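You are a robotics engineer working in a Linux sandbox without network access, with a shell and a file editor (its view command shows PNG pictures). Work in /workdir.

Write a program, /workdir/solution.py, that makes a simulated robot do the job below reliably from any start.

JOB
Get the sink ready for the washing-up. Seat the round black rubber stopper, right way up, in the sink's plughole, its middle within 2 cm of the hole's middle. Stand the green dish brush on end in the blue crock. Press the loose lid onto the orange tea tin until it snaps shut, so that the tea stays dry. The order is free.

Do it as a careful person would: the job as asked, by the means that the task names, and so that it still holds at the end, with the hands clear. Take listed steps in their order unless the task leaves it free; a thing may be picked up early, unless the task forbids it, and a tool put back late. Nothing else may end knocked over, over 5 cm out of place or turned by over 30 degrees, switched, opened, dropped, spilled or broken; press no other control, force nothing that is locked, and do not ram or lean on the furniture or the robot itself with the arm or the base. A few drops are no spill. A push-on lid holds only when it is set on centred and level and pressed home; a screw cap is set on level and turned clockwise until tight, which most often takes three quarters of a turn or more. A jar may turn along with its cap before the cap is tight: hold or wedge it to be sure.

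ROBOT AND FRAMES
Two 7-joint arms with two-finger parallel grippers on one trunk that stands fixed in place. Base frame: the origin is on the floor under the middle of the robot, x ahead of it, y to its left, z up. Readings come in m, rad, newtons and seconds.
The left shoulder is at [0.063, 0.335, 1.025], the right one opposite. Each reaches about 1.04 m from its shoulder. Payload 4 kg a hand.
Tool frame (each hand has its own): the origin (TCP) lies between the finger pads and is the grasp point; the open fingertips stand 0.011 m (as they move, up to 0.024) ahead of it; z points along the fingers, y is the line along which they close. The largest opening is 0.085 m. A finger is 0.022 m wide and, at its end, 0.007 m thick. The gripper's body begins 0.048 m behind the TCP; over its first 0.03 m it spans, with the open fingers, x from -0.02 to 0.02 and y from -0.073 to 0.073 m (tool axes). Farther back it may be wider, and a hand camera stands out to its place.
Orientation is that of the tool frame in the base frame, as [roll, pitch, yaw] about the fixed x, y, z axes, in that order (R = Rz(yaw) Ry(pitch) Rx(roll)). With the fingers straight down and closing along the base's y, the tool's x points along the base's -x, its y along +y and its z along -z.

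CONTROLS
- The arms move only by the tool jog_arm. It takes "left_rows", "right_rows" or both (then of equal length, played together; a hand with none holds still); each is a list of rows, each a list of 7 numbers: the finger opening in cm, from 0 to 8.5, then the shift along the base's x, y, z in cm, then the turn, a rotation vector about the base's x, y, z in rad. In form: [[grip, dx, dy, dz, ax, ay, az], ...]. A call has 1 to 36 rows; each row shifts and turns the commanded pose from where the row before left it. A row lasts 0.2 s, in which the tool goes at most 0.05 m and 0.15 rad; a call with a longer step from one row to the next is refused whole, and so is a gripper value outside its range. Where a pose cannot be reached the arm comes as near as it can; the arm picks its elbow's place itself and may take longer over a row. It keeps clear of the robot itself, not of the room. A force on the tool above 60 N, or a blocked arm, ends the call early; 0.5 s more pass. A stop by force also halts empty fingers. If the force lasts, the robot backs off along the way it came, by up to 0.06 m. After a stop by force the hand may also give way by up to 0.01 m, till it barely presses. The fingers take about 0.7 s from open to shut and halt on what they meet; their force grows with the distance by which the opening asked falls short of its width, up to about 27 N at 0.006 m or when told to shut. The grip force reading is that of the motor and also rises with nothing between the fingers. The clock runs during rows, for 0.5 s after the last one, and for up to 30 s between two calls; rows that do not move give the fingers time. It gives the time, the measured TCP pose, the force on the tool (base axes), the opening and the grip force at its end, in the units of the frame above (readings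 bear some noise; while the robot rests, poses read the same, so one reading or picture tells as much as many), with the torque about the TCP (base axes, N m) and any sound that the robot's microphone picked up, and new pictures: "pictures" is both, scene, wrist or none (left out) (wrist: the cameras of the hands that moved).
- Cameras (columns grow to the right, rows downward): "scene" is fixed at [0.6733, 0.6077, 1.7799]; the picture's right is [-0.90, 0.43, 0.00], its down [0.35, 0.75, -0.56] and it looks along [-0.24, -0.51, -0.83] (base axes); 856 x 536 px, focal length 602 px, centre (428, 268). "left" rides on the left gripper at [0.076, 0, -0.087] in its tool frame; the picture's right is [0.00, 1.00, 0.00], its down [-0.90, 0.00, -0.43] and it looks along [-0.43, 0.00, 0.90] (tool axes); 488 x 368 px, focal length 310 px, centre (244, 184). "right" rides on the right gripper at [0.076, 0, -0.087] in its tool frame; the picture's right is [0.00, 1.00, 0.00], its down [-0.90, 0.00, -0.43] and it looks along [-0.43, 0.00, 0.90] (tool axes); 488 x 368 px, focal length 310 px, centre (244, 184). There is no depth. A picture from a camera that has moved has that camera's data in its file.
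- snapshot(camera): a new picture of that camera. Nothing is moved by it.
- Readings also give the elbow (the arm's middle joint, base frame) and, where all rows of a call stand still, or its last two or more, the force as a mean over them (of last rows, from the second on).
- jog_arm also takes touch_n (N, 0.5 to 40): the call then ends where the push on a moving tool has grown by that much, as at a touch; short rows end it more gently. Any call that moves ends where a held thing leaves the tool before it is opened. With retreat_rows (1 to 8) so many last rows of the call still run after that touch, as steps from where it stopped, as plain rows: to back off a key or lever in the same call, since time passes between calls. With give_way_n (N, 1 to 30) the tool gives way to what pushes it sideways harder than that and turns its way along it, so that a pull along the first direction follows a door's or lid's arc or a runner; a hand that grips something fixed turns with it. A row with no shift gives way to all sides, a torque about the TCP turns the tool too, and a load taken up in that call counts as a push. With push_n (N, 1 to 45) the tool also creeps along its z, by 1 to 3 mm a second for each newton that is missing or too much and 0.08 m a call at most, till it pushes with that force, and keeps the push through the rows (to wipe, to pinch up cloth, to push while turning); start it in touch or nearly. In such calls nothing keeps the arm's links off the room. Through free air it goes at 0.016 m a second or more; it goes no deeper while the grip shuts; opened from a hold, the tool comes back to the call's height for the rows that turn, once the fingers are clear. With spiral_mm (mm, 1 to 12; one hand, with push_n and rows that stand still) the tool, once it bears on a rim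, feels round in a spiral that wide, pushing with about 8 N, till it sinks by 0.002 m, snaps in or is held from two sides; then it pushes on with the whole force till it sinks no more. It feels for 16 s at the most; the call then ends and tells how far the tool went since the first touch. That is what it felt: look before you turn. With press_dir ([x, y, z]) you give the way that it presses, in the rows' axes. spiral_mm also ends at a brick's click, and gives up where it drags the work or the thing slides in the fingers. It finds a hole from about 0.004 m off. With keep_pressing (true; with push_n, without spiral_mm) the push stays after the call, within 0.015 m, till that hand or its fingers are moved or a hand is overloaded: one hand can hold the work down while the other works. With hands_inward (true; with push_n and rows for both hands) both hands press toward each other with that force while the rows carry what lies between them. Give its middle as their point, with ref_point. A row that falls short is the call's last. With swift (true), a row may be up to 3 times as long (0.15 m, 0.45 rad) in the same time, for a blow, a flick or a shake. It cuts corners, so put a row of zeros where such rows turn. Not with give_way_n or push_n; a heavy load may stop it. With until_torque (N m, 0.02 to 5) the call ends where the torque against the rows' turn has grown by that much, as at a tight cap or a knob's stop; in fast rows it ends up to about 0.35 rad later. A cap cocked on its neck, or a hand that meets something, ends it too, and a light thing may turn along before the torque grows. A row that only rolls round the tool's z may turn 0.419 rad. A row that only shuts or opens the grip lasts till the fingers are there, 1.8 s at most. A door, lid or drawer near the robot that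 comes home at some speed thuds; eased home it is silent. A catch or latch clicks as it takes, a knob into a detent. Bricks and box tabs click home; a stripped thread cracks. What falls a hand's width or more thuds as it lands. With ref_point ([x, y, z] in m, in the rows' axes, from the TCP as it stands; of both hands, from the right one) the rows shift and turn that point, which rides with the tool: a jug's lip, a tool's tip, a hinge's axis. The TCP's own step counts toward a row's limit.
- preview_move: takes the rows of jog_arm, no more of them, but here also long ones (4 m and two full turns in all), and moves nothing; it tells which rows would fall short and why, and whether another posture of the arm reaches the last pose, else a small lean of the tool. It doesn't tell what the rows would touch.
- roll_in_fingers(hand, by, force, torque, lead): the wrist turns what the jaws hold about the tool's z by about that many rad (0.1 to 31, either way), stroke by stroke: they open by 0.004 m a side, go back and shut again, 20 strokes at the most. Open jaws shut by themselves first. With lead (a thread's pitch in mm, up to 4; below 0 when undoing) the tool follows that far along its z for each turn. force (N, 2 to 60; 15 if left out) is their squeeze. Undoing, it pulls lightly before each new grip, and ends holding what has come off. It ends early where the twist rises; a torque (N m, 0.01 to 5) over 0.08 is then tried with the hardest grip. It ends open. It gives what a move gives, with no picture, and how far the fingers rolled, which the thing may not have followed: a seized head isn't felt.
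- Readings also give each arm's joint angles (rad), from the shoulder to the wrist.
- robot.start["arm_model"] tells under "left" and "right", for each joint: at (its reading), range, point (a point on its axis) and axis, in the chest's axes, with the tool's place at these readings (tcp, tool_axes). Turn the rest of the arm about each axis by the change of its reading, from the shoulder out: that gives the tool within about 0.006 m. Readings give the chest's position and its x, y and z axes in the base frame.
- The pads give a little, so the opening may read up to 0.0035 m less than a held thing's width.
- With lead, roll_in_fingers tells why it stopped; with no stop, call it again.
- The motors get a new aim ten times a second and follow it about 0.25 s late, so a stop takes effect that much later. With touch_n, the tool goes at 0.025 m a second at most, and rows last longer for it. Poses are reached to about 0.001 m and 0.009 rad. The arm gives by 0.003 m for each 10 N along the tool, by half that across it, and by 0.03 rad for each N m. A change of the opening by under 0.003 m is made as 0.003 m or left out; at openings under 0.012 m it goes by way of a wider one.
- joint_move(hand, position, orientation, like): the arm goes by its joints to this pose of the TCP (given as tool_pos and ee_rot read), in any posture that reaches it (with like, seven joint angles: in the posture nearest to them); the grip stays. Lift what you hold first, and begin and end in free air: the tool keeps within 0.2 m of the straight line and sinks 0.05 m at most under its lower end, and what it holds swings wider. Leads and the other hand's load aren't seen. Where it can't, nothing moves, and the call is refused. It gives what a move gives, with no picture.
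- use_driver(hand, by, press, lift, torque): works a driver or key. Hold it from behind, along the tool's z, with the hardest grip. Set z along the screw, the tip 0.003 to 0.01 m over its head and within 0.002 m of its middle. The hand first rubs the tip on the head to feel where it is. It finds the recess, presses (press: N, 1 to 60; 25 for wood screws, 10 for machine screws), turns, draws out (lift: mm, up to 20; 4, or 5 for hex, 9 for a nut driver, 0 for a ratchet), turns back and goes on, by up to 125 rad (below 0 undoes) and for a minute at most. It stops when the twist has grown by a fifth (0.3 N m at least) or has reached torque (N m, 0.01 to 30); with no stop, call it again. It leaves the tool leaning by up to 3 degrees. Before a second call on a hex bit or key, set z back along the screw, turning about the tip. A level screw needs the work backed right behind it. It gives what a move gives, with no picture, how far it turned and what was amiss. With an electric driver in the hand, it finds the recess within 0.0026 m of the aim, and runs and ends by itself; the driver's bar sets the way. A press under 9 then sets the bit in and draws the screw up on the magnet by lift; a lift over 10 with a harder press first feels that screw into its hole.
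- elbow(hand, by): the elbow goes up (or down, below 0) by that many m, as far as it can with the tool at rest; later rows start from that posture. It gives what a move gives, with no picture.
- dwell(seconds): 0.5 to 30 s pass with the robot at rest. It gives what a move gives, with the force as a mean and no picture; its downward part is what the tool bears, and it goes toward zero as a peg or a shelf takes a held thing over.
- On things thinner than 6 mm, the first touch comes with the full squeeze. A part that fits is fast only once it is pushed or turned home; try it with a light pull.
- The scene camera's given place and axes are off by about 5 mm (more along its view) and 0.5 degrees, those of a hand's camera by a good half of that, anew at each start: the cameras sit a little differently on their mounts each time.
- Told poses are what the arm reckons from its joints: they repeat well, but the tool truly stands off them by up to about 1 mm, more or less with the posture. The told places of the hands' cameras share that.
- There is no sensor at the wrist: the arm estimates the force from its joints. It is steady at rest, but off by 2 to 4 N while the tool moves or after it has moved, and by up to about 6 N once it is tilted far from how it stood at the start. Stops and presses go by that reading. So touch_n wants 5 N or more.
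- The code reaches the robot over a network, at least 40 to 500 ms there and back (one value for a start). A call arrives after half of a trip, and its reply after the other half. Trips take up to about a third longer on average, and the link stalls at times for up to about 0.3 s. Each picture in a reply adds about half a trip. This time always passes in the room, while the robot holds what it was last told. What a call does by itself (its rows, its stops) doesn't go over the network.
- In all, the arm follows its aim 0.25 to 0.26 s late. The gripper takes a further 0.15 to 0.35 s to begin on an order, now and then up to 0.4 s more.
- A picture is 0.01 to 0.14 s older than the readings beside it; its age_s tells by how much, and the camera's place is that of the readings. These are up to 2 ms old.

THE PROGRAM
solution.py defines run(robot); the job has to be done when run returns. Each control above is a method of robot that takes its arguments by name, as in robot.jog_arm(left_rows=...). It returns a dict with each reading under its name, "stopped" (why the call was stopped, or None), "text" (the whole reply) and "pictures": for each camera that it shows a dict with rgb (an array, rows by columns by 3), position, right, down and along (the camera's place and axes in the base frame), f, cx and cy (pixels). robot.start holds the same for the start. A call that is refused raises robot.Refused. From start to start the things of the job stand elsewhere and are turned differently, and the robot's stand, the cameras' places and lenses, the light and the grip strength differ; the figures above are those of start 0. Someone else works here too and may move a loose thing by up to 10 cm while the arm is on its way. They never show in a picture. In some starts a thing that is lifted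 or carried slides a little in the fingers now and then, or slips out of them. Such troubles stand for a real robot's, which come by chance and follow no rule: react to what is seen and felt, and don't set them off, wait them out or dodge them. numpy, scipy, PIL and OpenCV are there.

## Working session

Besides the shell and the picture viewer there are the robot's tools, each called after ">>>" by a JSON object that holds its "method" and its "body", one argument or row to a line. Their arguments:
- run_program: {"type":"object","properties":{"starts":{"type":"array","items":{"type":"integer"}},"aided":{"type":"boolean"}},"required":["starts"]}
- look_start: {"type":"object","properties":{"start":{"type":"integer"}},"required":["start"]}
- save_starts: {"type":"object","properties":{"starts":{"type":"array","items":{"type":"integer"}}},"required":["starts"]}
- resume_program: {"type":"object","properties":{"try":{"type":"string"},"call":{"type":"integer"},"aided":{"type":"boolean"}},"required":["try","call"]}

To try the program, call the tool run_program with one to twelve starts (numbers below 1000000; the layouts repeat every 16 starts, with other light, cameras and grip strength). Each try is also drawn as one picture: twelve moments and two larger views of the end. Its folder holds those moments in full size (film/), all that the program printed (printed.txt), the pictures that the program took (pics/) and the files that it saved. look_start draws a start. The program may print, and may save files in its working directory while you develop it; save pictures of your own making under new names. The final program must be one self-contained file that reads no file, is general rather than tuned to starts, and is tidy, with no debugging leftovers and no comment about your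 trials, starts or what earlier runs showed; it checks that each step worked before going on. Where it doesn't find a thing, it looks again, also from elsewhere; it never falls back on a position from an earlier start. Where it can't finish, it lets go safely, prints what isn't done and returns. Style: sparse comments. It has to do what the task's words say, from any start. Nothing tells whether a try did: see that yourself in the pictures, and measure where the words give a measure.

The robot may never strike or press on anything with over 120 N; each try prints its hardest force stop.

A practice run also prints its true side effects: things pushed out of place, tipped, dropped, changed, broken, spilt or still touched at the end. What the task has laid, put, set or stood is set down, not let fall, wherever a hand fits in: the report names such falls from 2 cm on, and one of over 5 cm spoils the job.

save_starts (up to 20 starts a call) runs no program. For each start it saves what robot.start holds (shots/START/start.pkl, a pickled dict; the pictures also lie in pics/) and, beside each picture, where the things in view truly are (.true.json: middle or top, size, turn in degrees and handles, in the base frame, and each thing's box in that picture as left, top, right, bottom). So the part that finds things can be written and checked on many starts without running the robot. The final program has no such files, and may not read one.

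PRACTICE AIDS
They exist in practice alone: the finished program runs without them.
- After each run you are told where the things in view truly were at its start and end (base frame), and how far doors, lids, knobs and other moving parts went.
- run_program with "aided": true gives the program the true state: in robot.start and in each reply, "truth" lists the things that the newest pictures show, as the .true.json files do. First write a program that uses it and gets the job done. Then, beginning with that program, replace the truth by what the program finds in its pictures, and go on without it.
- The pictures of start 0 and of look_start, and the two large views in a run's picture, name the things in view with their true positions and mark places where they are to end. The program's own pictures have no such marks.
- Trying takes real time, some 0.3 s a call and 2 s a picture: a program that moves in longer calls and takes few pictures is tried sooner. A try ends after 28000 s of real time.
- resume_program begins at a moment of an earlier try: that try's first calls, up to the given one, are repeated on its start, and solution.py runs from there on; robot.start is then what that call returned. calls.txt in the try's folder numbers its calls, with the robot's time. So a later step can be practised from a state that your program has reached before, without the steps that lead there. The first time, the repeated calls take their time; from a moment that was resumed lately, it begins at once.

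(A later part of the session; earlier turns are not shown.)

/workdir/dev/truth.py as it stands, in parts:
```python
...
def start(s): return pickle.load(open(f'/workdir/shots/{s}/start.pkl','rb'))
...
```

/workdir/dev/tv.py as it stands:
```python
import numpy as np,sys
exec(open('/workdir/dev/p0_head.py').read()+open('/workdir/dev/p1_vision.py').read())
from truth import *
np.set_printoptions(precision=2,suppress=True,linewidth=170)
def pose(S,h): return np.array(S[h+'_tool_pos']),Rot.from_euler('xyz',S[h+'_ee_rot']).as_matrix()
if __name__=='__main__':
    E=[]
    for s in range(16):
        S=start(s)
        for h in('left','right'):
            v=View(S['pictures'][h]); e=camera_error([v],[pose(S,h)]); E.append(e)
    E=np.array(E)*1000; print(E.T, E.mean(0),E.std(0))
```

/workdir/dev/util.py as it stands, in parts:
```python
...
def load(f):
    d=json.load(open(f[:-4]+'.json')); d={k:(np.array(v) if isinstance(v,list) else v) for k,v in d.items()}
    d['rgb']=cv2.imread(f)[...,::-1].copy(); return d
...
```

```bash
cd /workdir; ls dev runs; cat dev/p0_head.py; cat dev/p1_vision.py
```

```text
dev:
c1.py
exp_base.py
k0.py
mont.py
o1.py
o2.py
o3.py
p0_head.py
p1_vision.py
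p2_plan.py
p3_robot.py
truth.py
tv.py
tv2.py
tv3.py
tv4.py
util.py

runs:
002_start0
003_start0
004_start0
005_start16
006_start16
007_start16
"""Get the sink ready: stopper in the plughole, lid on the tea tin, brush in the crock."""
from collections import namedtuple
from itertools import product

import cv2
import numpy as np
from scipy.ndimage import map_coordinates
from scipy.optimize import least_squares
from scipy.spatial.transform import Rotation as Rot

X, Y, Z = np.eye(3)
COUNTER, BASIN = 0.832, 0.611
CAMERA = np.array([0.076, 0, -0.087])
SIGHT = np.array([-0.28, 0, 0.96])
OPEN = 0.085
HANDS = ('left', 'right')
# Between two places the whole arm and its load stay this high above the counter.
HEADROOM = 0.175

Shape = namedtuple('Shape', 'half corner top')
SHAPES = {
    'plughole': Shape(0.033, 0.033, 0.001),
    'stopper': Shape(0.0425, 0.0425, 0.003),
    'lid': Shape(0.0362, 0.016, 0.016),
    'tin': Shape(0.0345, 0.014, 0.113),
    'crock': Shape(0.057, 0.057, 0.160),
}
# pos is the middle of the thing's foot; a brush's yaw points to its head.
Thing = namedtuple('Thing', 'pos yaw score')


class Trouble(Exception):
    """A step did not go as planned."""


def turn(axis, angle):
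    return Rot.from_rotvec(np.multiply(axis, angle)).as_matrix()


def heading(yaw):
    return np.array([np.cos(yaw), np.sin(yaw), 0.0])


def unit(v):
    return v / np.maximum(np.linalg.norm(v, axis=-1, keepdims=True), 1e-9)


def gap(a, b):
    return float(np.linalg.norm(np.subtract(a, b)[:2]))


def downward(yaw):
    """Tool frame with the fingers straight down and the camera on the side of yaw."""
    return turn(Z, yaw) @ np.diag([1.0, -1.0, -1.0])


def aligned(a, b):
    """The least rotation that takes direction a to direction b."""
    return Rot.align_vectors([b], [a])[0].as_matrix()


def brush_spine(brush, along):
    """Points in the middle of a lying brush's handle, so far from its centre toward the head."""
    rise = np.interp(along, [-0.11, -0.0575, 0.04, 0.11], [0.006, 0.013, 0.030, 0.032])
    return brush.pos + np.multiply.outer(along, heading(brush.yaw)) + np.multiply.outer(rise, Z)


# ---------------------------------------------------------------- vision

def outline(shape, count=80):
    """Points and counter-clockwise tangents of a rounded square about the origin."""
    a = (np.arange(count) + 0.5) * 2 * np.pi / count
    far = np.stack([np.cos(a), np.sin(a), 0 * a], 1)
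    flat = shape.half - shape.corner
    points = far * shape.half
    for _ in range(8):
        core = np.clip(points, -flat, flat)
        normals = unit(points - core)
        points = points + far * (shape.corner - np.linalg.norm(points - core, axis=1))[:, None]
    return points, np.cross(Z, normals)


class View:
    """A picture with its camera's pose, its colour cues and the pixels that nothing hides."""

    def __init__(self, picture, shift=0.0, balls=()):
        self.eye = np.array(picture['position']) + shift
        self.axes = np.array([picture[k] for k in ('right', 'down', 'along')])
        self.f = picture['f']
        self.centre = np.array([picture['cx'], picture['cy']]) - 0.5
        rgb = cv2.GaussianBlur(np.asarray(picture['rgb'], np.float32), (0, 0), 0.7)
        r, g, b = cv2.split(rgb)
        self.log = np.log(rgb + 15)
        self.light = self.log.mean(2)
        self.orange = np.minimum((r - g) / (r + 12), 0.7 * (r - b) / (r + 12))
        self.green = (g - np.maximum(r, b)) / (g + 40)
        self.blue = (b - np.maximum(r, g)) / (b + 20)
        self.rubber = 2.5 * (b - r) / (b + r + 15) - self.light
        self.free = np.ones(r.shape, np.float32)
        for *middle, radius in balls:
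            depth = (middle - self.eye) @ self.axes[2]
            if depth > radius + 0.01:
                u, v = np.clip(self.project(middle), -5000, 5000)
                cv2.circle(self.free, (int(u), int(v)), int(1.1 * self.f * radius / depth) + 2, 0, -1)

    def project(self, points):
        local = (points - self.eye) @ self.axes.T
        return self.centre + self.f * local[..., :2] / np.maximum(local[..., 2:], 1e-3)

    def meet(self, pixels, point, normal):
        """Where the rays of these pixels meet a plane."""
        rays = (pixels - self.centre) / self.f @ self.axes[:2] + self.axes[2]
        return self.eye + rays * ((point - self.eye) @ normal / (rays @ normal))[..., None]

    def sample(self, image, pixels, mode='constant'):
        return map_coordinates(image, [pixels[..., 1], pixels[..., 0]], order=1, mode=mode)

    def sees(self, points):
        return self.sample(self.free, self.project(points)) > 0.99

    def warp(self, image, grid, border=cv2.BORDER_REPLICATE):
        return cv2.remap(image, self.project(grid).astype(np.float32), None, cv2.INTER_LINEAR, borderMode=border)


def fit_edges(view, model, start, spread, image, signed=True, least=0.03):
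    """Fit model(parameters) -> (points, tangents) to the edges of image, within spread of start.

    With signed, the image has to fall from the left of a tangent to its right.
    Gives the parameters and, for each point, whether it is in view and whether it lies on an edge.
    """
    start, spread = np.array(start, float), np.array(spread, float)

    def profiles(params, offsets):
        points, tangents = model(params)
        pixels = view.project(points)
        along = unit(view.project(points + 1e-4 * tangents) - pixels)
        normals = np.stack([-along[:, 1], along[:, 0]], 1)
        probes = pixels[:, None] + normals[:, None] * offsets[:, None]
        fall = (view.sample(image, probes - normals[:, None], 'nearest')
                - view.sample(image, probes + normals[:, None], 'nearest'))
        return pixels, normals, fall if signed else np.abs(fall), view.sees(points)

    pixels, normals, fall, seen = profiles(start, np.arange(-60, 61.0))
    slopes = np.array([((view.project(model(start + 0.1 * d)[0]) - pixels) * normals).sum(1) * 10
                       for d in np.diag(spread)])
    tries = np.random.default_rng(0).uniform(-1, 1, (12000, len(start)))
    cells = np.clip(np.round(tries @ slopes).astype(int) + 60, 0, 120)
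    votes = np.tanh(np.maximum(fall, 0) / (4 * least))[np.arange(len(seen)), cells] @ seen
    params = start + spread * tries[votes.argmax()]
    for width in (4, 3, 2):
        offsets = np.arange(-width, width + 0.01, 0.25)
        pixels, normals, fall, seen = profiles(params, offsets)
        best = (fall * np.exp(-0.2 * (offsets / width) ** 2)).argmax(1)
        edge = seen & (fall[np.arange(len(best)), best] > least) & (np.abs(offsets[best]) < width)
        goals = pixels + normals * offsets[best, None]

        def miss(p):
            return ((view.project(model(p)[0]) - goals) * normals).sum(1)

        params = least_squares(lambda p: np.r_[miss(p)[edge], (p - start) / spread], params,
                               loss='soft_l1', f_scale=0.5, x_scale=spread).x
    return params, seen, edge & (np.abs(miss(params)) < 1.5)


# Edges of the open finger pad on the +y side, in the tool frame.
PAD_EDGES = np.array([
    [(0.011, 0.0438, -0.021), (0.011, 0.0438, 0.005)],
    [(0.011, 0.049, -0.004), (0.011, 0.049, -0.021)],
    [(-0.011, 0.0426, 0.005), (-0.011, 0.0426, -0.021)],
    [(0.006, 0.0425, 0.0123), (-0.006, 0.0425, 0.0123)],
    [(0.011, 0.048, -0.025), (0.011, 0.0445, -0.025)],
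])


def camera_errors(view, p, R):
    """How far a hand camera sits from its told place (tool axes), if the open fingers show it clearly."""
    edges = np.concatenate([PAD_EDGES, PAD_EDGES[:, ::-1] * [1, -1, 1]])
    points = np.concatenate([np.linspace(a, b, 10) for a, b in edges])
    tangents = np.repeat(unit(edges[:, 0] - edges[:, 1]), 10, 0)
    error, _, on = fit_edges(view, lambda e: (p + (points - e) @ R.T, tangents @ R.T),
                             np.zeros(3), [0.008, 0.008, 0.008], view.light, least=0.05)
    return [error] if on.mean() > 0.8 else []


def ground_grid(low, high, z, step):
    xs, ys = (np.arange(low[i], high[i], step) for i in (0, 1))
    return np.stack(np.broadcast_arrays(xs[None], ys[:, None], z), -1)


def correlate(image, points, weights, step):
    """At each cell, the weighted mean of image over points (relative to the cell)."""
    cells = np.round(points[:, :2] / step).astype(int)
    size = np.abs(cells).max()
    kernel = np.zeros((2 * size + 1,) * 2, np.float32)
    np.add.at(kernel, (cells[:, 1] + size, cells[:, 0] + size), np.divide(weights, len(points)))
    return cv2.filter2D(image, -1, kernel, borderType=cv2.BORDER_CONSTANT)


def ramp(value, low, high):
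    return np.clip((value - low) / (high - low), 0, 1)


def match_outline(view, name, floor, low, high, step=0.002):
    """The best places for a thing in a top view of the region, by its outline and its colour."""
    shape = SHAPES[name]
    grid = ground_grid(np.subtract(low, 0.07), np.add(high, 0.07), floor + shape.top, step)
    free = cv2.erode((view.warp(view.free, grid, cv2.BORDER_CONSTANT) > 0.99).astype(np.float32), None)
    flat = view.warp(view.log, grid)
    gx, gy = (cv2.Sobel(flat, -1, *d, scale=0.25) for d in ((1, 0), (0, 1)))
    cos2, sin2, power = (cv2.GaussianBlur(t.mean(2), (0, 0), 0.9)
                         for t in (gx * gx - gy * gy, 2 * gx * gy, gx * gx + gy * gy))
    cos2, sin2 = (t * free / (power + 0.06 ** 2) for t in (cos2, sin2))
    points, tangents = outline(shape)
    inner = np.concatenate([points * k for k in (0.3, 0.55, 0.8)])

    def mean(image, where):
        return correlate(image * free, where, 1, step) / (correlate(free, where, 1, step) + 1e-3)

    if name in ('lid', 'tin'):
        orange = ramp(view.warp(view.orange, grid), 0.25, 0.4)
        inside = mean(orange, inner)
        cue = ramp(inside - mean(orange, points * 1.45), -0.1, 0.5) if name == 'lid' else ramp(inside, 0.7, 0.35)
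    elif name == 'crock':
        blue = ramp(view.warp(view.blue, grid), 0.05, 0.2)
        around = np.concatenate([points * k for k in (1.03, 1.1, 1.2)])
        cue = ramp(mean(blue, around) - mean(blue, inner), -0.1, 0.1)
    elif name == 'stopper':
        rubber = view.warp(view.rubber, grid)
        cue = ramp(mean(rubber, inner) - mean(rubber, points * 1.25), 0.1, 0.6)
    else:
        busy = np.sqrt(power)
        cue = (mean(busy, inner) - mean(busy, points * 1.5)) / (mean(busy, inner) + 0.03)
    yaws = np.arange(18) * np.pi / 36 if shape.corner < shape.half else [0.0]
    scores = []
    for yaw in yaws:
        at = points @ turn(Z, yaw).T
        twice = 2 * (np.arctan2(tangents[:, 1], tangents[:, 0]) + yaw)
        edge = -correlate(cos2, at, np.cos(twice), step) - correlate(sin2, at, np.sin(twice), step)
        scores.append(edge / np.maximum(correlate(free, at, 1, step), 0.75))
    score = np.max(scores, 0) * cue
    if name == 'plughole':
        score = 0.9 * cue * (correlate(free, points * 1.5, 1, step) > 0.9) + 0.3 * np.max(scores, 0)
    score[np.any((grid[..., :2] < low) | (grid[..., :2] > high), -1)] = 0
    cell = np.unravel_index(score.argmax(), score.shape)
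    return Thing(grid[cell] - shape.top * Z, yaws[np.argmax(scores, 0)[cell]], float(score[cell]))


def fit_outline(view, name, thing):
    """Refine a thing's place on the edges of its top."""
    shape = SHAPES[name]
    points, tangents = outline(shape)
    if name == 'lid':
        # The sides that face the camera show the skirt and its mirror image.
        R = turn(Z, thing.yaw)
        facing = ((view.eye - thing.pos - points @ R.T) * (np.cross(tangents, Z) @ R.T)).sum(1) > 0.008
        points, tangents = points[~facing], tangents[~facing]

    def model(p):
        R = turn(Z, p[2])
        return points @ R.T + [p[0], p[1], thing.pos[2] + shape.top], tangents @ R.T

    image = {'lid': view.orange, 'stopper': view.rubber}.get(name, view.light)
    params, seen, on = fit_edges(view, model, [*thing.pos[:2], thing.yaw], [0.004, 0.004, 0.08], image,
                                 signed=name in ('lid', 'stopper'))
    if on.sum() < 0.5 * seen.sum():
        return thing
    return Thing(np.array([*params[:2], thing.pos[2]]), params[2], thing.score)


def green_blobs(view):
    """Pixels of each green patch, largest first, without the dark mirror images."""
    green = (view.green > 0.12) & (view.free > 0)
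    if green.sum() < 60:
        return []
    brightest = cv2.dilate(np.where(green, view.log[..., 1], 0), np.ones((31, 31), np.uint8))
    green &= view.log[..., 1] > np.minimum(brightest - 0.55, np.percentile(view.log[..., 1][green], 80) - 0.4)
    green = cv2.morphologyEx(green.astype(np.uint8), cv2.MORPH_OPEN, np.ones((2, 2), np.uint8))
    count, labels, stats, _ = cv2.connectedComponentsWithStats(cv2.dilate(green, np.ones((5, 5), np.uint8)))
    order = 1 + np.argsort(-stats[1:, cv2.CC_STAT_AREA])
    blobs = [np.argwhere((labels == i) & (green > 0))[:, ::-1].astype(float) for i in order[:5]]
    return [b for b in blobs if len(b) > 60]


def match_brush(view, floor, low, high):
    """The brush lying in the region; its score is low unless the whole length shows."""
    best = Thing(np.zeros(3), 0.0, 0.0)
    for pixels in green_blobs(view):
        points = view.meet(pixels, (floor + 0.022) * Z, Z)
        for _ in range(2):
            middle = points.mean(0)
            axis = np.linalg.eigh(np.cov(points[:, :2].T))[1][:, 1]
            axis = np.array([*axis, 0])
            along, across = (points - middle) @ axis, (points - middle) @ np.cross(Z, axis)
            tail, head = np.percentile(along, [0.2, 99.8])
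            widths = [np.ptp(across[np.abs(along - end) < 0.03]) for end in (tail, head)]
            flip = 1 if widths[1] > widths[0] else -1
            centre = middle + axis * (head + tail) / 2
            brush = Thing(np.array([*centre[:2], floor]), np.arctan2(*(flip * axis)[1::-1]), 0.0)
            tops = brush_spine(brush, (points - centre) @ axis * flip) + 0.003 * Z
            points = view.meet(pixels, tops, Z)
        whole = ramp(abs(head - tail - 0.21), 0.04, 0.015) * ramp(max(widths) / min(widths), 1.0, 1.2)
        score = 0.45 * ramp(head - tail, 0.01, 0.04) + 0.55 * whole * view.sees(brush_spine(brush, [-0.115, 0.115])).all()
        if score > best.score and np.all((centre[:2] > low) & (centre[:2] < high)):
            best = brush._replace(score=float(score))
    return best


def held_lid(view, p, R, guess):
    """The held lid's (x, z, pitch) in the tool frame, z being that of its lower edge; None if unclear."""
    points, tangents = outline(SHAPES['lid'])
    near = np.cross(tangents, Z)[:, 0] > 0.6
    points = points + np.where(near, 0, SHAPES['lid'].top)[:, None] * Z

    def model(params):
        frame = R @ turn(Y, params[2]) @ downward(0)
        return p + R @ [params[0], 0, params[1]] + points @ frame.T, tangents @ frame.T

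    params, seen, on = fit_edges(view, model, guess, [0.008, 0.008, 0.15], view.orange)
    return params if on.sum() > 0.6 * len(on) else None


def held_brush(view, p, R):
    """Tool-frame tip and direction of the held brush's long end; None if unclear."""
    blobs = [(view.meet(pixels, p, R[:, 1]) - p) @ R for pixels in green_blobs(view)]
    blobs = [b for b in blobs if np.linalg.norm(b, axis=1).min() < 0.09 and np.linalg.norm(b, axis=1).max() < 0.25]
    if not blobs:
        return None
    points = np.concatenate(blobs)
    line = np.linalg.eigh(np.cov(points.T))[1][:, 2]
    line = line * np.sign(points.mean(0) @ line)
    length = np.percentile(points @ line, 99.7)
    tip = points[points @ line > length - 0.03].mean(0)
    tip = tip + line * (length - tip @ line)
    if length < 0.1 or not view.sees(p + [tip + 0.012 * line] @ R.T).all():
        return None
    return tip, line
```

```bash
cd /workdir; cat dev/p2_plan.py; cat dev/p3_robot.py
```

```text
# ---------------------------------------------------------------- planning

def finger_tip(width):
    return 0.0242 - 0.013 * (width / OPEN) ** 2.8


def hand_balls(width):
    """Balls (x, y, z, radius) that cover the hand; the first PADS of them are the finger pads."""
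    tip, half = finger_tip(width), width / 2
    balls = [(x, s * (half + 0.004), tip - back, 0.005)
             for s in (-1, 1) for x in (-0.0065, 0.0065) for back in (0.005, 0.016, 0.028)]
    balls += [(x, s * (half + 0.02), tip - 0.048, 0.016) for s in (-1, 1) for x in (-0.007, 0.007)]
    balls += [(0, s * (half / 2 + 0.038), tip / 2 - 0.068, 0.02) for s in (-1, 1)]
    balls += [(0, s * 0.056, -0.082, 0.021) for s in (-1, 1)]
    balls += [(0, 0, -0.085, 0.04), (0, 0, -0.12, 0.045), (-0.04, 0, -0.125, 0.03), (0.082, 0, -0.1, 0.033),
              (0.06, 0.025, -0.165, 0.036), (0.06, -0.025, -0.165, 0.036), (0, 0, -0.16, 0.052),
              (0, 0, -0.2, 0.052), (0, 0, -0.24, 0.056), (0, 0, -0.28, 0.062)]
    return np.array(balls)


PADS = 12


def to_box(points, half):
    out = np.abs(points) - half
    return np.linalg.norm(np.maximum(out, 0), axis=-1) + np.minimum(out.max(-1), 0)


def to_segment(points, a, b):
    a, span = np.array(a), np.subtract(b, a)
    share = np.clip((points - a) @ span / (span @ span), 0, 1)
    return np.linalg.norm(points - a - share[..., None] * span, axis=-1)


class Room:
    """The sink unit, laid out from its plughole, and the things found on it."""

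    def __init__(self):
        self.things = {}
        self.standing = False

    def at(self, x, y, z):
        return np.array([x, y, z]) + self.things['plughole'].pos * [1, 1, 0]

    def region(self, floor):
        corners = ((-0.31, -0.23), (0.06, 0.23)) if floor == BASIN else ((-0.39, -0.3), (0.29, 1.08))
        return [self.at(*c, 0)[:2] for c in corners]

    def furniture(self, points):
        robot = np.minimum(to_segment(points, (0, 0, 0.7), (0, 0, 1.6)) - 0.05,
                           np.linalg.norm(points - [0, 0, 1.65], axis=-1) - 0.17)
        if 'plughole' not in self.things:
            return np.minimum.reduce([robot, 0.6 - points[..., 0], points[..., 1] + 0.6, points[..., 2] - COUNTER])
        local = points - self.at(0, 0, 0)
        x, y, z = np.moveaxis(local, -1, 0)
        inside = (0.07 - to_box(local[..., :2] - [-0.125, -0.002], [0.13, 0.178])
                  - 0.012 * np.clip((COUNTER - z) / (COUNTER - BASIN), 0, 1))
        over = np.hypot(inside, np.maximum(z - COUNTER, 0))
        return np.minimum.reduce([
            robot, np.where(inside > 0, np.minimum(over, z - BASIN), z - COUNTER),
            np.where(z > COUNTER + 0.08, 0.275, 0.287) - x,
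            to_box(local - [0.2, -0.83, 1.5], [0.67, 0.5, 1.5]),
            to_box(local - [0.25, -0.03, 1.01], [0.09, 0.17, 0.09]),
            to_segment(local, (0.245, 0.048, 1.13), (0.02, -0.02, 1.13)) - 0.045])

    def clearance(self, points, skip=()):
        """Distance from each point to the furniture and to the things not named in skip."""
        nearest = self.furniture(points)
        for name, thing in self.things.items():
            if name in skip or name == 'plughole':
                continue
            local = (points - thing.pos) @ turn(Z, thing.yaw)
            if name == 'brush':
                found = np.linalg.norm(local - [0.085, 0, 0.02], axis=-1) - 0.024
                if 'handle' not in skip:
                    found = np.minimum(found, to_segment(local, (-0.1, 0, 0.008), (0.06, 0, 0.03)) - 0.012)
            else:
                half, corner, top = SHAPES[name]
                top += 0.075 * (name == 'crock' and self.standing) + 0.03 * (name == 'stopper')
                side = to_box(local[..., :2], half - corner) - corner - 0.005
                found = to_box(np.stack([np.maximum(side, 0), local[..., 2]], -1), [0, top])
            nearest = np.minimum(nearest, found)
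        return nearest


class Arm:
    """Kinematics of one arm, for many postures at once."""

    def __init__(self, model, chest):
        self.rest = np.array(model['at'])
        self.low, self.high = np.array(model['range']).T
        self.point = np.array(model['point']) + chest
        self.axis = unit(np.array(model['axis']))
        self.tcp = np.array(model['tcp']) + chest
        self.frame = Rot.from_matrix(np.array(model['tool_axes']).T).as_matrix()

    def forward(self, q):
        R, t = np.tile(np.eye(3), (len(q), 1, 1)), np.zeros((len(q), 3))
        points, axes = [], []
        for point, axis, angle in zip(self.point, self.axis, (q - self.rest).T):
            points.append(R @ point + t)
            axes.append(R @ axis)
            R = R @ turn(axis, angle[:, None])
            t = points[-1] - R @ point
        return R @ self.tcp + t, R @ self.frame, np.stack(points, 1), np.stack(axes, 1)

    def solve(self, q, p, R, steps):
        """The postures nearest to q that reach the poses, and which of them do."""
        for i in range(steps + 1):
            tcp, frame, points, axes = self.forward(q)
            twist = Rot.from_matrix(R @ frame.transpose(0, 2, 1), assume_valid=True).as_rotvec()
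            error = np.hstack([p - tcp, 0.3 * twist])
            miss = np.linalg.norm(error, axis=1)
            if i == steps or miss.max() < 2e-4:
                return q, miss < 1.5e-3
            J = np.concatenate([np.cross(axes, tcp[:, None] - points), 0.3 * axes], 2)
            dq = (J @ np.linalg.solve(J.transpose(0, 2, 1) @ J + 3e-4 * np.eye(6), error[..., None]))[..., 0]
            q = np.clip(q + dq / np.maximum(1, np.abs(dq).max(1) / 0.5)[:, None], self.low + 0.1, self.high - 0.1)

    def seeds(self, rng, count):
        """Random postures with the elbow up."""
        return rng.uniform([-1, 0.1, -1, 0.6, -2, -0.5, -2.6], [1, 1, 1, 1.9, 2, 1.8, 2.6], (count, 7))

    def balls(self, q, hand):
        """Middles and radii of balls that cover the hand (given in the tool frame) and the links."""
        tcp, frame, points, _ = self.forward(q)
        links = [points[:, a] + (points[:, b] - points[:, a]) * share
                 for a, b in ((1, 3), (3, 5)) for share in (0.2, 0.4, 0.6, 0.8, 1)]
        middles = np.concatenate([tcp[:, None] + hand[:, :3] @ frame.transpose(0, 2, 1), np.stack(links, 1)], 1)
        return middles, np.r_[hand[:, 3], [0.065] * 4, 0.075, [0.065] * 5]


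def dense(routes, parts=3):
    """Positions (N, K, 3) and frames (N, K, 3, 3) along routes of equally many poses."""
    p, R = (np.array([[pose[i] for pose in route] for route in routes]) for i in (0, 1))
    ps, Rs = [p[:, 0]], [R[:, 0]]
    for k in range(1, p.shape[1]):
        spin = Rot.from_matrix(R[:, k] @ R[:, k - 1].transpose(0, 2, 1)).as_rotvec()
        for share in np.arange(1, parts + 1) / parts:
            ps.append(p[:, k - 1] + share * (p[:, k] - p[:, k - 1]))
            Rs.append(turn(spin, share) @ R[:, k - 1])
    return np.stack(ps, 1), np.stack(Rs, 1)


# ---------------------------------------------------------------- moving and looking

Plan = namedtuple('Plan', 'cost hand index route posture')


class Body:
    """The robot with what it knows of the room."""

    def __init__(self, robot):
        self.robot, self.now = robot, robot.start
        chest = np.array(self.now['chest position'])
        self.arms = {hand: Arm(self.now['arm_model'][hand], chest) for hand in HANDS}
        self.grip = dict.fromkeys(HANDS, OPEN)
        self.load = dict.fromkeys(HANDS)
        self.errors = {hand: [] for hand in HANDS}
        self.room = Room()
        self.rng = np.random.default_rng(1)
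        self.snapped = False

    def call(self, control, **arguments):
        try:
            self.now = getattr(self.robot, control)(**arguments)
        except self.robot.Refused as refusal:
            raise Trouble(f'refused: {refusal}') from None
        self.snapped |= 'snap' in str(self.now.get('heard'))
        return self.now['stopped'] or ''

    def pose(self, hand):
        return np.array(self.now[f'{hand}_tool_pos']), Rot.from_euler('xyz', self.now[f'{hand}_ee_rot']).as_matrix()

    def joints(self, hand):
        return np.array(self.now[f'{hand}_joint angles'])

    def width(self, hand):
        return self.now[f'{hand}_width']

    def shape(self, hand):
        load = [] if self.load[hand] is None else [self.load[hand]]
        return np.concatenate([hand_balls(self.width(hand))] + load)

    def other_arm(self, hand):
        other = HANDS[1 - HANDS.index(hand)]
        middles, radii = self.arms[other].balls(self.joints(other)[None], self.shape(other))
        return np.column_stack([middles[0], radii])

    def spare(self, hand, middles, radii, skip=()):
        """Free distance around each ball."""
        nearest = self.room.clearance(middles, skip)
        for *middle, radius in self.other_arm(hand)[PADS:]:
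            nearest = np.minimum(nearest, np.linalg.norm(middles - middle, axis=-1) - radius - 0.035)
        return nearest - radii

    def aloft(self, hand, q):
        """Free distance of postures between two places."""
        middles, radii = self.arms[hand].balls(q, self.shape(hand))
        height = middles[..., 2] - radii - COUNTER - HEADROOM
        height[middles[..., 0] < 0.2] = 1
        return np.minimum(self.spare(hand, middles, radii) - 0.015, height).min(1)

    def plan(self, hand, routes, costs, width=None, skip=(), here=False):
        """Plans for the routes that the arm can follow untouched, best first."""
        arm, now = self.arms[hand], self.joints(hand)
        balls = hand_balls(self.width(hand) if width is None else width)
        p, R = dense(routes)

        def crowding(spare):
            spare = spare.reshape(len(spare), -1, spare.shape[-1]).min(1)
            return np.where(spare.min(1) > 0, 2 * ramp(spare[:, PADS:].min(1), 0.03, 0) ** 2, np.inf)

        spare = self.spare(hand, p[:, :, None] + balls[:, :3] @ R.swapaxes(-1, -2), balls[:, 3], skip)
        wrists = np.linalg.norm(p - 0.31 * R[..., 2] - arm.point[1], axis=-1).max(1)
        rough = np.add(costs, crowding(spare)) + np.where(wrists < 0.725, 0, np.inf)
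        index = np.array([i for i in np.argsort(rough)[:160] if np.isfinite(rough[i])], int)
        if not len(index):
            return []
        tries = 1 if here else 8
        index = np.repeat(index, tries)
        q = arm.seeds(self.rng, len(index))
        q[::tries] = now
        path, good = [], True
        for k in range(p.shape[1]):
            q, reached = arm.solve(q, p[index, k], R[index, k], 8 if k else 35)
            path.append(q)
            good = good & reached
        if not good.any():
            return []
        path, index = np.stack(path, 1)[good], index[good]
        middles, radii = arm.balls(path.reshape(-1, 7), balls)
        slack = np.minimum(path - arm.low, arm.high - path).min(1)
        total = (np.take(costs, index) + crowding(self.spare(hand, middles, radii, skip).reshape(*path.shape[:2], -1))
                 + ramp(slack, 0.45, 0.1).sum(1) + 0.3 * np.abs(path[..., 2]).max(1) ** 2
                 + 0.06 * np.abs(path[:, 0] - now).sum(1)
                 + ramp(np.abs(path[..., 5]).min(1), 0.25, 0) + 2 * ramp(np.abs(np.diff(path, axis=1, prepend=path[:, :1])).max((1, 2)), 0.5, 1))
        if not here:
            total[self.aloft(hand, path[:, 0]) < 0] = np.inf
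        order = [i for i in np.argsort(total) if np.isfinite(total[i])]
        return [Plan(total[i], hand, index[i], routes[index[i]], path[i, 0]) for i in order]

    def way(self, hand, goal):
        """Postures that lead to goal by free straight lines in joint space, or None."""
        arm, start = self.arms[hand], self.joints(hand)
        least = min(0, self.aloft(hand, start[None])[0]) - 0.004

        def free(a, b):
            q = np.linspace(*np.broadcast_arrays(np.atleast_2d(a), np.atleast_2d(b)), 20)
            return self.aloft(hand, q.reshape(-1, 7)).reshape(20, -1).min(0) > least

        def length(a, b):
            return np.linalg.norm((a - b) * [1, 1.3, 0.8, 1, 0.5, 0.6, 0.3], axis=-1)

        if free(start, goal)[0]:
            return [goal]
        vias = start + (goal - start) * self.rng.random((400, 1))
        vias += self.rng.normal(size=vias.shape) * self.rng.uniform(0.05, 0.6, (400, 1)) - [0, 0.1, 0, 0.1, 0, 0, 0]
        vias = np.clip(vias, arm.low + 0.2, arm.high - 0.2)
        vias = vias[self.aloft(hand, vias) > 0.01][:150]
        if not len(vias):
            return None
        first, last = free(start, vias), free(vias, goal)
        if (first & last).any():
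            return [min(vias[first & last], key=lambda v: length(start, v) + length(v, goal)), goal]
        pairs = sorted(product(vias[first], vias[last]),
                       key=lambda v: length(start, v[0]) + length(*v) + length(v[1], goal))[:200]
        fits = np.flatnonzero(free(*np.swapaxes(pairs, 0, 1))) if pairs else []
        return [*pairs[fits[0]], goal] if len(fits) else None

    def begin(self, plans, what):
        """Take the arm to the start of the best plan that it can get to."""
        for plan in sorted(plans, key=lambda plan: plan.cost)[:10]:
            stops = self.way(plan.hand, plan.posture)
            if stops is not None:
                for stop in stops:
                    self.swing(plan.hand, stop)
                return plan
        raise Trouble(f'no free way to {what}')

    def swing(self, hand, goal):
        start = self.joints(hand)
        parts = int(np.ceil(np.abs((goal - start) * [1, 1, 1, 1, 0.8, 1, 0.5]).max() / 0.6 + 1e-6))
        for q in np.linspace(start, goal, parts + 1)[1:]:
            p, R, _, _ = self.arms[hand].forward(q[None])
            stopped = self.call('joint_move', hand=hand, position=p[0].tolist(), like=q.tolist(),
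                                orientation=Rot.from_matrix(R[0]).as_euler('xyz').tolist())
            self.check_load(hand)
            if stopped:
                raise Trouble(stopped)

    def check_load(self, hand):
        if self.load[hand] is not None and self.width(hand) < 0.005:
            self.load[hand] = None
            raise Trouble('it slipped out of the fingers')

    def rows(self, hand, rows, **options):
        rows = [[100 * self.grip[hand], *map(float, row)] for row in rows]
        stopped = self.call('jog_arm', **{f'{hand}_rows': rows}, **options)
        self.check_load(hand)
        return stopped

    def move(self, hand, p, R=None, step=0.03, touch=None, within=0.0025):
        """Go straight to a pose; with touch, tells whether the hand met something on the way."""
        R = self.pose(hand)[1] if R is None else R
        for attempt in range(4):
            here, frame = self.pose(hand)
            shift, spin = p - here, Rot.from_matrix(R @ frame.T).as_rotvec()
            if attempt and np.linalg.norm(shift) < within and np.linalg.norm(spin) < 0.025:
                return False
            count = min(36, int(max(np.linalg.norm(shift) / step, np.linalg.norm(spin) / 0.1)) + 1)
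            stopped = self.rows(hand, [np.r_[100 * shift, spin] / count] * count, **({'touch_n': touch} if touch else {}))
            if touch and 'as much as was asked' in stopped:
                return True
            if stopped and 'left the tool' not in stopped:
                raise Trouble(stopped)
        raise Trouble('the arm falls short')

    def follow(self, hand, poses, **options):
        for p, R in poses:
            if self.move(hand, p, R, **options):
                raise Trouble('something is in the way')

    def set_grip(self, hand, width):
        if width > 0:
            self.load[hand] = None
        if width != self.grip[hand]:
            self.grip[hand] = width
            self.rows(hand, np.zeros((3, 6)))

    def look(self, hand, picture=None):
        picture = picture or self.robot.snapshot(camera=hand)['pictures'][hand]
        p, R = self.pose(hand)
        errors = self.errors[hand]
        if self.width(hand) > 0.0845 and len(errors) < 5:
            errors += camera_errors(View(picture), p, R)
        own = hand_balls(self.width(hand))[:PADS + 8] * [1, 1, 1, 1.15]
        own[:, :3] = p + own[:, :3] @ R.T
        return View(picture, R @ np.median(errors, 0) if errors else 0.0, np.r_[own, self.other_arm(hand)])

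    def peer(self, point, hands=HANDS, distance=0.33, sights=None, skip=()):
        """Bring a hand's camera to look at a point, from above or along one of the (sight, cost) pairs."""
        if sights is None:
            sights = [(-Z, 0.0)] + [(np.sin(lean) * heading(yaw) - np.cos(lean) * Z, 3 * lean)
                                    for lean in (0.2, 0.4, 0.65) for yaw in np.arange(8) * np.pi / 4]
        plans = []
        for hand in hands:
            routes, costs = [], []
            for (sight, cost), farther in product(sights, (0, 0.06, 0.14)):
                eye = point - (distance + farther) * sight
                line = np.linspace(eye, point - 0.06 * sight, 12)
                hidden = ramp(self.spare(hand, line, -0.035, skip).min(), 0.075, 0.035)
                for roll in np.arange(8) * np.pi / 4:
                    R = turn(sight, roll) @ aligned(SIGHT, sight)
                    routes.append([(eye - R @ CAMERA, R)])
                    costs.append(cost + 4 * farther + 3 * hidden + 0.5 * self.rng.random())
            plans += self.plan(hand, routes, costs)
        hand = self.begin(plans, 'a place to look from').hand
        return self.look(hand)

    def park(self, hand):
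        """Put an arm out of the other's way."""
        side = 1 if hand == 'left' else -1
        routes = [[(np.array([x, side * y, 1.25]), downward(yaw))]
                  for x, y, yaw in product((0.3, 0.36), (0.36, 0.42, 0.5), np.arange(8) * np.pi / 4)]
        costs = [3 * p[0] - 3 * abs(p[1]) for (p, _), in routes]
        if side * self.pose(hand)[0][1] < 0.35 or self.pose(hand)[0][0] > 0.37:
            self.begin(self.plan(hand, routes, costs), 'a resting place')
```

```bash
cd /workdir; cat dev/truth.py dev/mont.py dev/util.py; cat dev/tv4.py; cat solution.py | head -150; python3 -c "
import pickle
d=pickle.load(open('shots/0/start.pkl','rb'));print(d.keys())"; cat shots/0/pics/*scene*.true.json | head -60
```

```text
import json,pickle,glob,os
def truth(s):
    d={}
    for c in('scene','left','right'):
        for t in json.load(open(f'/workdir/shots/{s}/pics/000_{c}.true.json'))['things']:
            d.setdefault(t['name'],t)
    return d
def start(s): return pickle.load(open(f'/workdir/shots/{s}/start.pkl','rb'))
if __name__=='__main__':
    for s in range(16):
        print('---',s, start(s)['pictures']['scene']['position'], start(s)['left_tool_pos'], start(s)['right_tool_pos'],start(s)['chest position'])
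        for n,t in truth(s).items():
            print('  ',n,{k:v for k,v in t.items() if k not in('name','box')})
import sys,cv2,numpy as np,glob
def mont(ims,cols,out,scale=1,labels=None):
    h=max(i.shape[0] for i in ims);w=max(i.shape[1] for i in ims)
    rows=(len(ims)+cols-1)//cols
    M=np.zeros((rows*h,cols*w,3),np.uint8)
    for k,i in enumerate(ims):
        i=i.copy()
        if labels: cv2.putText(i,labels[k],(3,14),0,0.5,(0,255,255),1)
        M[k//cols*h:k//cols*h+i.shape[0],k%cols*w:k%cols*w+i.shape[1]]=i
    if scale!=1: M=cv2.resize(M,None,fx=scale,fy=scale,interpolation=cv2.INTER_CUBIC if scale>1 else cv2.INTER_AREA)
    cv2.imwrite(out,M)
if __name__=='__main__':
    cols=int(sys.argv[1]);scale=float(sys.argv[2]);fs=sys.argv[3:]
    mont([cv2.imread(f) for f in fs],cols,'/workdir/view/m.png',scale,[f.split('/')[-3][-8:]+'/'+f.split('/')[-1][:-4] for f in fs])
import json,cv2,numpy as np
def load(f):
    d=json.load(open(f[:-4]+'.json')); d={k:(np.array(v) if isinstance(v,list) else v) for k,v in d.items()}
    d['rgb']=cv2.imread(f)[...,::-1].copy(); return d
def proj(p,X):
    d=np.asarray(X,float)-p['position']; z=d@p['along']
    return np.stack([p['cx']+p['f']*(d@p['right'])/z,p['cy']+p['f']*(d@p['down'])/z],-1)
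def ray(p,u,v):
    return p['along']+p['right']*(u-p['cx'])/p['f']+p['down']*(v-p['cy'])/p['f']
def hit(p,u,v,z):
    r=ray(p,u,v); return p['position']+r*(z-p['position'][2])/r[2]
def ortho(p,z,x0,x1,y0,y1,res):
    xs=np.arange(x1,x0,-res);ys=np.arange(y1,y0,-res)
    X=np.stack([*np.meshgrid(xs,ys,indexing='ij'),np.full((len(xs),len(ys)),z)],-1)
    uv=proj(p,X).astype(np.float32)-0.5
    return cv2.remap(p['rgb'],uv[...,0],uv[...,1],cv2.INTER_CUBIC)
from tv import *
import time
N={'plughole':"sink's plughole",'stopper':'rubber sink stopper','lid':'lid','tin':'tea tin','crock':'utensil crock'}
def fingers(p,R):
    b=[(0,s*y,z,r) for s in(-1,1) for y,z,r in((.047,.002,.013),(.05,-.012,.016),(.055,-.028,.02),(.055,-.045,.024))]
    return [(*(p+R@np.array(x[:3])),x[3]) for x in b]
for s in range(16):
    S=start(s);T=truth(s); hole=np.array(T["sink's plughole"]['top'])
    T.setdefault('lid',{'centre':hole+[-.159,.707,0],'yaw':0})
    out=f'{s:2d}'
    V={}
    for h in('left','right'):
        v=View(S['pictures'][h]); p,R=pose(S,h); e=camera_error([v],[(p,R)]); V[h]=View(S['pictures'][h],R@e,fingers(p,R))
    for n in N:
        t=T[N[n]]; c=np.array(t.get('centre',t.get('top')))
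        for h in(('right',) if n in('plughole','stopper') else ('left','right')):
            if n in('plughole','stopper'): r=match_outline(V[h],n,BASIN,(0.25,-0.7),(0.85,0.0))
            else: r=match_outline(V[h],n,COUNTER,hole[:2]+[-.39,.25],hole[:2]+[.29,1.05])
            d=gap(r.pos,c)*1000
            out+=f' {n[:3]} {r.score:.2f}'+(f'/{d:.0f}' if d<12 else '/X') if h=='left' or n in('plughole','stopper') else f' {r.score:.2f}'+(f'/{d:.0f}' if d<12 else '/X')
    print(out)
import numpy as np, pickle
from scipy.spatial.transform import Rotation as Rot
def rz(a): return Rot.from_rotvec([0,0,a]).as_matrix()
def rx(a): return Rot.from_rotvec([a,0,0]).as_matrix()
def ry(a): return Rot.from_rotvec([0,a,0]).as_matrix()
DOWN=np.diag([-1.,1,-1])
def down(yaw=0,tilt=0): return rz(yaw)@DOWN@ry(tilt)
class Bot:
    def __init__(s,robot):
        s.r=robot; s.last=robot.start; s.grip={h:(8.5 if robot.start[h+'_width']>0.083 else 0) for h in('left','right')}
    def pose(s,h):
        return np.array(s.last[h+'_tool_pos']),Rot.from_euler('xyz',s.last[h+'_ee_rot']).as_matrix()
    def go(s,h,p=None,R=None,grip=None,step=0.045,still=0,**kw):
        p0,R0=s.pose(h)
        p=p0 if p is None else np.array(p,float); R=R0 if R is None else R
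        if grip is not None: s.grip[h]=grip
        d=p-p0; w=Rot.from_matrix(R@R0.T).as_rotvec()
        n=max(1,int(np.ceil(max(np.linalg.norm(d)/step,np.linalg.norm(w)/0.14))))
        rows=[[s.grip[h],*(d/n*100),*(w/n)]]*n+[[s.grip[h],0,0,0,0,0,0]]*still
        rows=[[float(v) for v in r] for r in rows]
        s.last=s.r.jog_arm(**{h+'_rows':rows},**kw)
        p1,R1=s.pose(h)
        print(h,'->',p.round(4),'err',((p1-p)*1000).round(1),Rot.from_matrix(R1@R.T).as_rotvec().round(3),'stop',s.last['stopped'],'F',s.last[h+'_contact_force'],'w',s.last[h+'_width'],'t',s.last['time_s'])
        return s.last
    def cam_at(s,h,target,dist,R):
        c=np.array([0.076,0,-0.087]);a=np.array([-0.43,0,0.903])
        return s.go(h,np.array(target)-R@(c+a*dist),R,pictures='wrist')
def things(robot):
    return {t['name']:t for t in robot.start['truth']}
class Chain:
    def __init__(self, model, chest):
        self.at = np.array(model['at'])
        self.low, self.high = np.array(model['range']).T
        self.point = np.array(model['point']) + chest
        self.axis = np.array(model['axis']) / np.linalg.norm(model['axis'], axis=1)[:, None]
        self.tcp = np.array(model['tcp']) + chest
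        self.axes = Rot.from_matrix(np.array(model['tool_axes']).T).as_matrix()
        self.skew = np.array([np.cross(np.eye(3), a) for a in self.axis])

    def forward(self, q):
        q = np.atleast_2d(q)
        R, t = np.tile(np.eye(3), (len(q), 1, 1)), np.zeros((len(q), 3))
        points, axes = [], []
        for j, K in enumerate(self.skew):
            points.append(R @ self.point[j] + t)
            axes.append(R @ self.axis[j])
            a = (q[:, j] - self.at[j])[:, None, None]
            R = R @ (np.eye(3) + np.sin(a) * K + (1 - np.cos(a)) * (K @ K))
            t = points[-1] - R @ self.point[j]
        return R @ self.tcp + t, R @ self.axes, np.stack(points, 1), np.stack(axes, 1)

    def solve(self, q, p, R, steps=25):
        q = np.array(np.atleast_2d(q), float)
        for i in range(steps + 1):
            tcp, frame, points, axes = self.forward(q)
            err = np.hstack([p - tcp, 0.3 * Rot.from_matrix(R @ frame.transpose(0, 2, 1)).as_rotvec()])
            miss = np.linalg.norm(err, axis=1)
            if i == steps or miss.max() < 1e-4:
                return q, miss < 1e-3
            J = np.concatenate([np.cross(axes, tcp[:, None] - points), 0.3 * axes], 2)
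            gain = np.linalg.solve(J.transpose(0, 2, 1) @ J + 3e-4 * np.eye(6), err[..., None])
            dq = (J @ gain)[..., 0]
            q = np.clip(q + dq / np.maximum(1, np.abs(dq).max(1) / 0.4)[:, None], self.low + 0.1, self.high - 0.1)
def run(robot):
    b=Bot(robot); b.grip['left']=0
    def G(n): return [t for t in b.last['truth'] if t['name']==n][0]
    def TT():
        print('   ',[(t['name'],t['centre'],t['yaw'],t['tilt']) for t in (G('lid'),G('tea tin'))],b.last['left_tool_pos'])
    def path(poses,**kw):
        p0,R0=b.pose('left'); rows=[]
        for p,R,n in poses:
            rows+=[[0.,*map(float,(p-p0)/n*100),*map(float,Rot.from_matrix(R@R0.T).as_rotvec()/n)]]*n; p0,R0=p,R
        b.last=robot.jog_arm(left_rows=rows,**kw); print('  path',(b.last['stopped'] or '')[:30],b.last['left_contact_force'])
    for dx,dy,da in [(0,0,0),(.003,0,0),(0,.003,0),(-.003,-.003,0),(.003,.003,0),(-.003,.003,0),(.003,-.003,0),(0.00,0,.03),(0.002,-0.002,-.03),(0,0,0.06)]:
        b.go('left',pictures='wrist')
        TI=G('tea tin'); tin=np.array(TI['centre']); p,R=b.pose('left')
        bottom=R.T@(np.array(G('lid')['centre'])-p)+[0,0,0.009]; bottom[1]=0
        R=down(np.pi+da+np.radians(TI['yaw']-90))
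        print('TRY',dx,dy,da,bottom.round(4))
        diag=np.array([1,1,0])/np.sqrt(2); corner=bottom+diag*0.048
        out=R@diag; axis=np.cross([0,0,1],out)
        rim=np.array([tin[0]+dx,tin[1]+dy,0.945])+out*0.048
        def at(o,z,a):
            Rt=Rot.from_rotvec(axis*np.radians(a)).as_matrix()@R
            return rim+out*o+[0,0,z]-Rt@corner,Rt
        b.go('left',*at(0.006,0.012,11))
        path([(*at(0.006,-0.005,11),6),(*at(-0.005,-0.005,11),6),(*at(-0.005,-0.005,0),8)],touch_n=6,pictures='wrist');TT()
        path([(*at(-0.004,-0.022,0),9)],touch_n=5,pictures='wrist');TT()
        b.go('left',b.pose('left')[0]+[0,0,0.035],R,still=2,pictures='wrist');TT()
dict_keys(['stopped', 'text', 'time_s', 'left_tool_pos', 'left_ee_rot', 'left_contact_force', 'left_moment', 'left_width', 'left_gripper_force', 'left_joint angles', 'left_elbow', 'right_tool_pos', 'right_ee_rot', 'right_contact_force', 'right_moment', 'right_width', 'right_gripper_force', 'right_joint angles', 'right_elbow', 'chest position', 'chest axes', 'pictures', 'arm_model'])
{"time_s": 0.0, "things": [{"name": "rubber sink stopper", "centre": [0.47, -0.22, 0.627], "size": [0.086, 0.086, 0.032], "yaw": -90.0, "tilt": 0, "foot_top_z": [0.611, 0.643], "box": [336, 241, 363, 254]}, {"name": "sink's plughole", "top": [0.689, -0.337, 0.612], "size": [0.1, 0.1], "yaw": -90.0}, {"name": "dish brush", "centre": [0.699, 0.24, 0.851], "size": [0.22, 0.05, 0.039], "yaw": 76.0, "tilt": 0, "foot_top_z": [0.832, 0.871], "handles": [[0.686, 0.184, 0.845]], "box": [298, 372, 335, 507]}, {"name": "utensil crock", "centre": [0.377, 0.115, 0.912], "size": [0.125, 0.122, 0.16], "yaw": -161.0, "tilt": 0, "foot_top_z": [0.832, 0.992], "box": [422, 222, 499, 331]}, {"name": "tea tin", "centre": [0.591, 0.207, 0.888], "size":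 [0.074, 0.074, 0.113], "yaw": 90.0, "tilt": 0, "foot_top_z": [0.832, 0.945], "box": [333, 338, 394, 419]}, {"name": "lid", "centre": [0.53, 0.37, 0.841], "size": [0.082, 0.082, 0.018], "yaw": -90.0, "tilt": 0, "foot_top_z": [0.832, 0.85], "box": [413, 433, 474, 497]}]}
```

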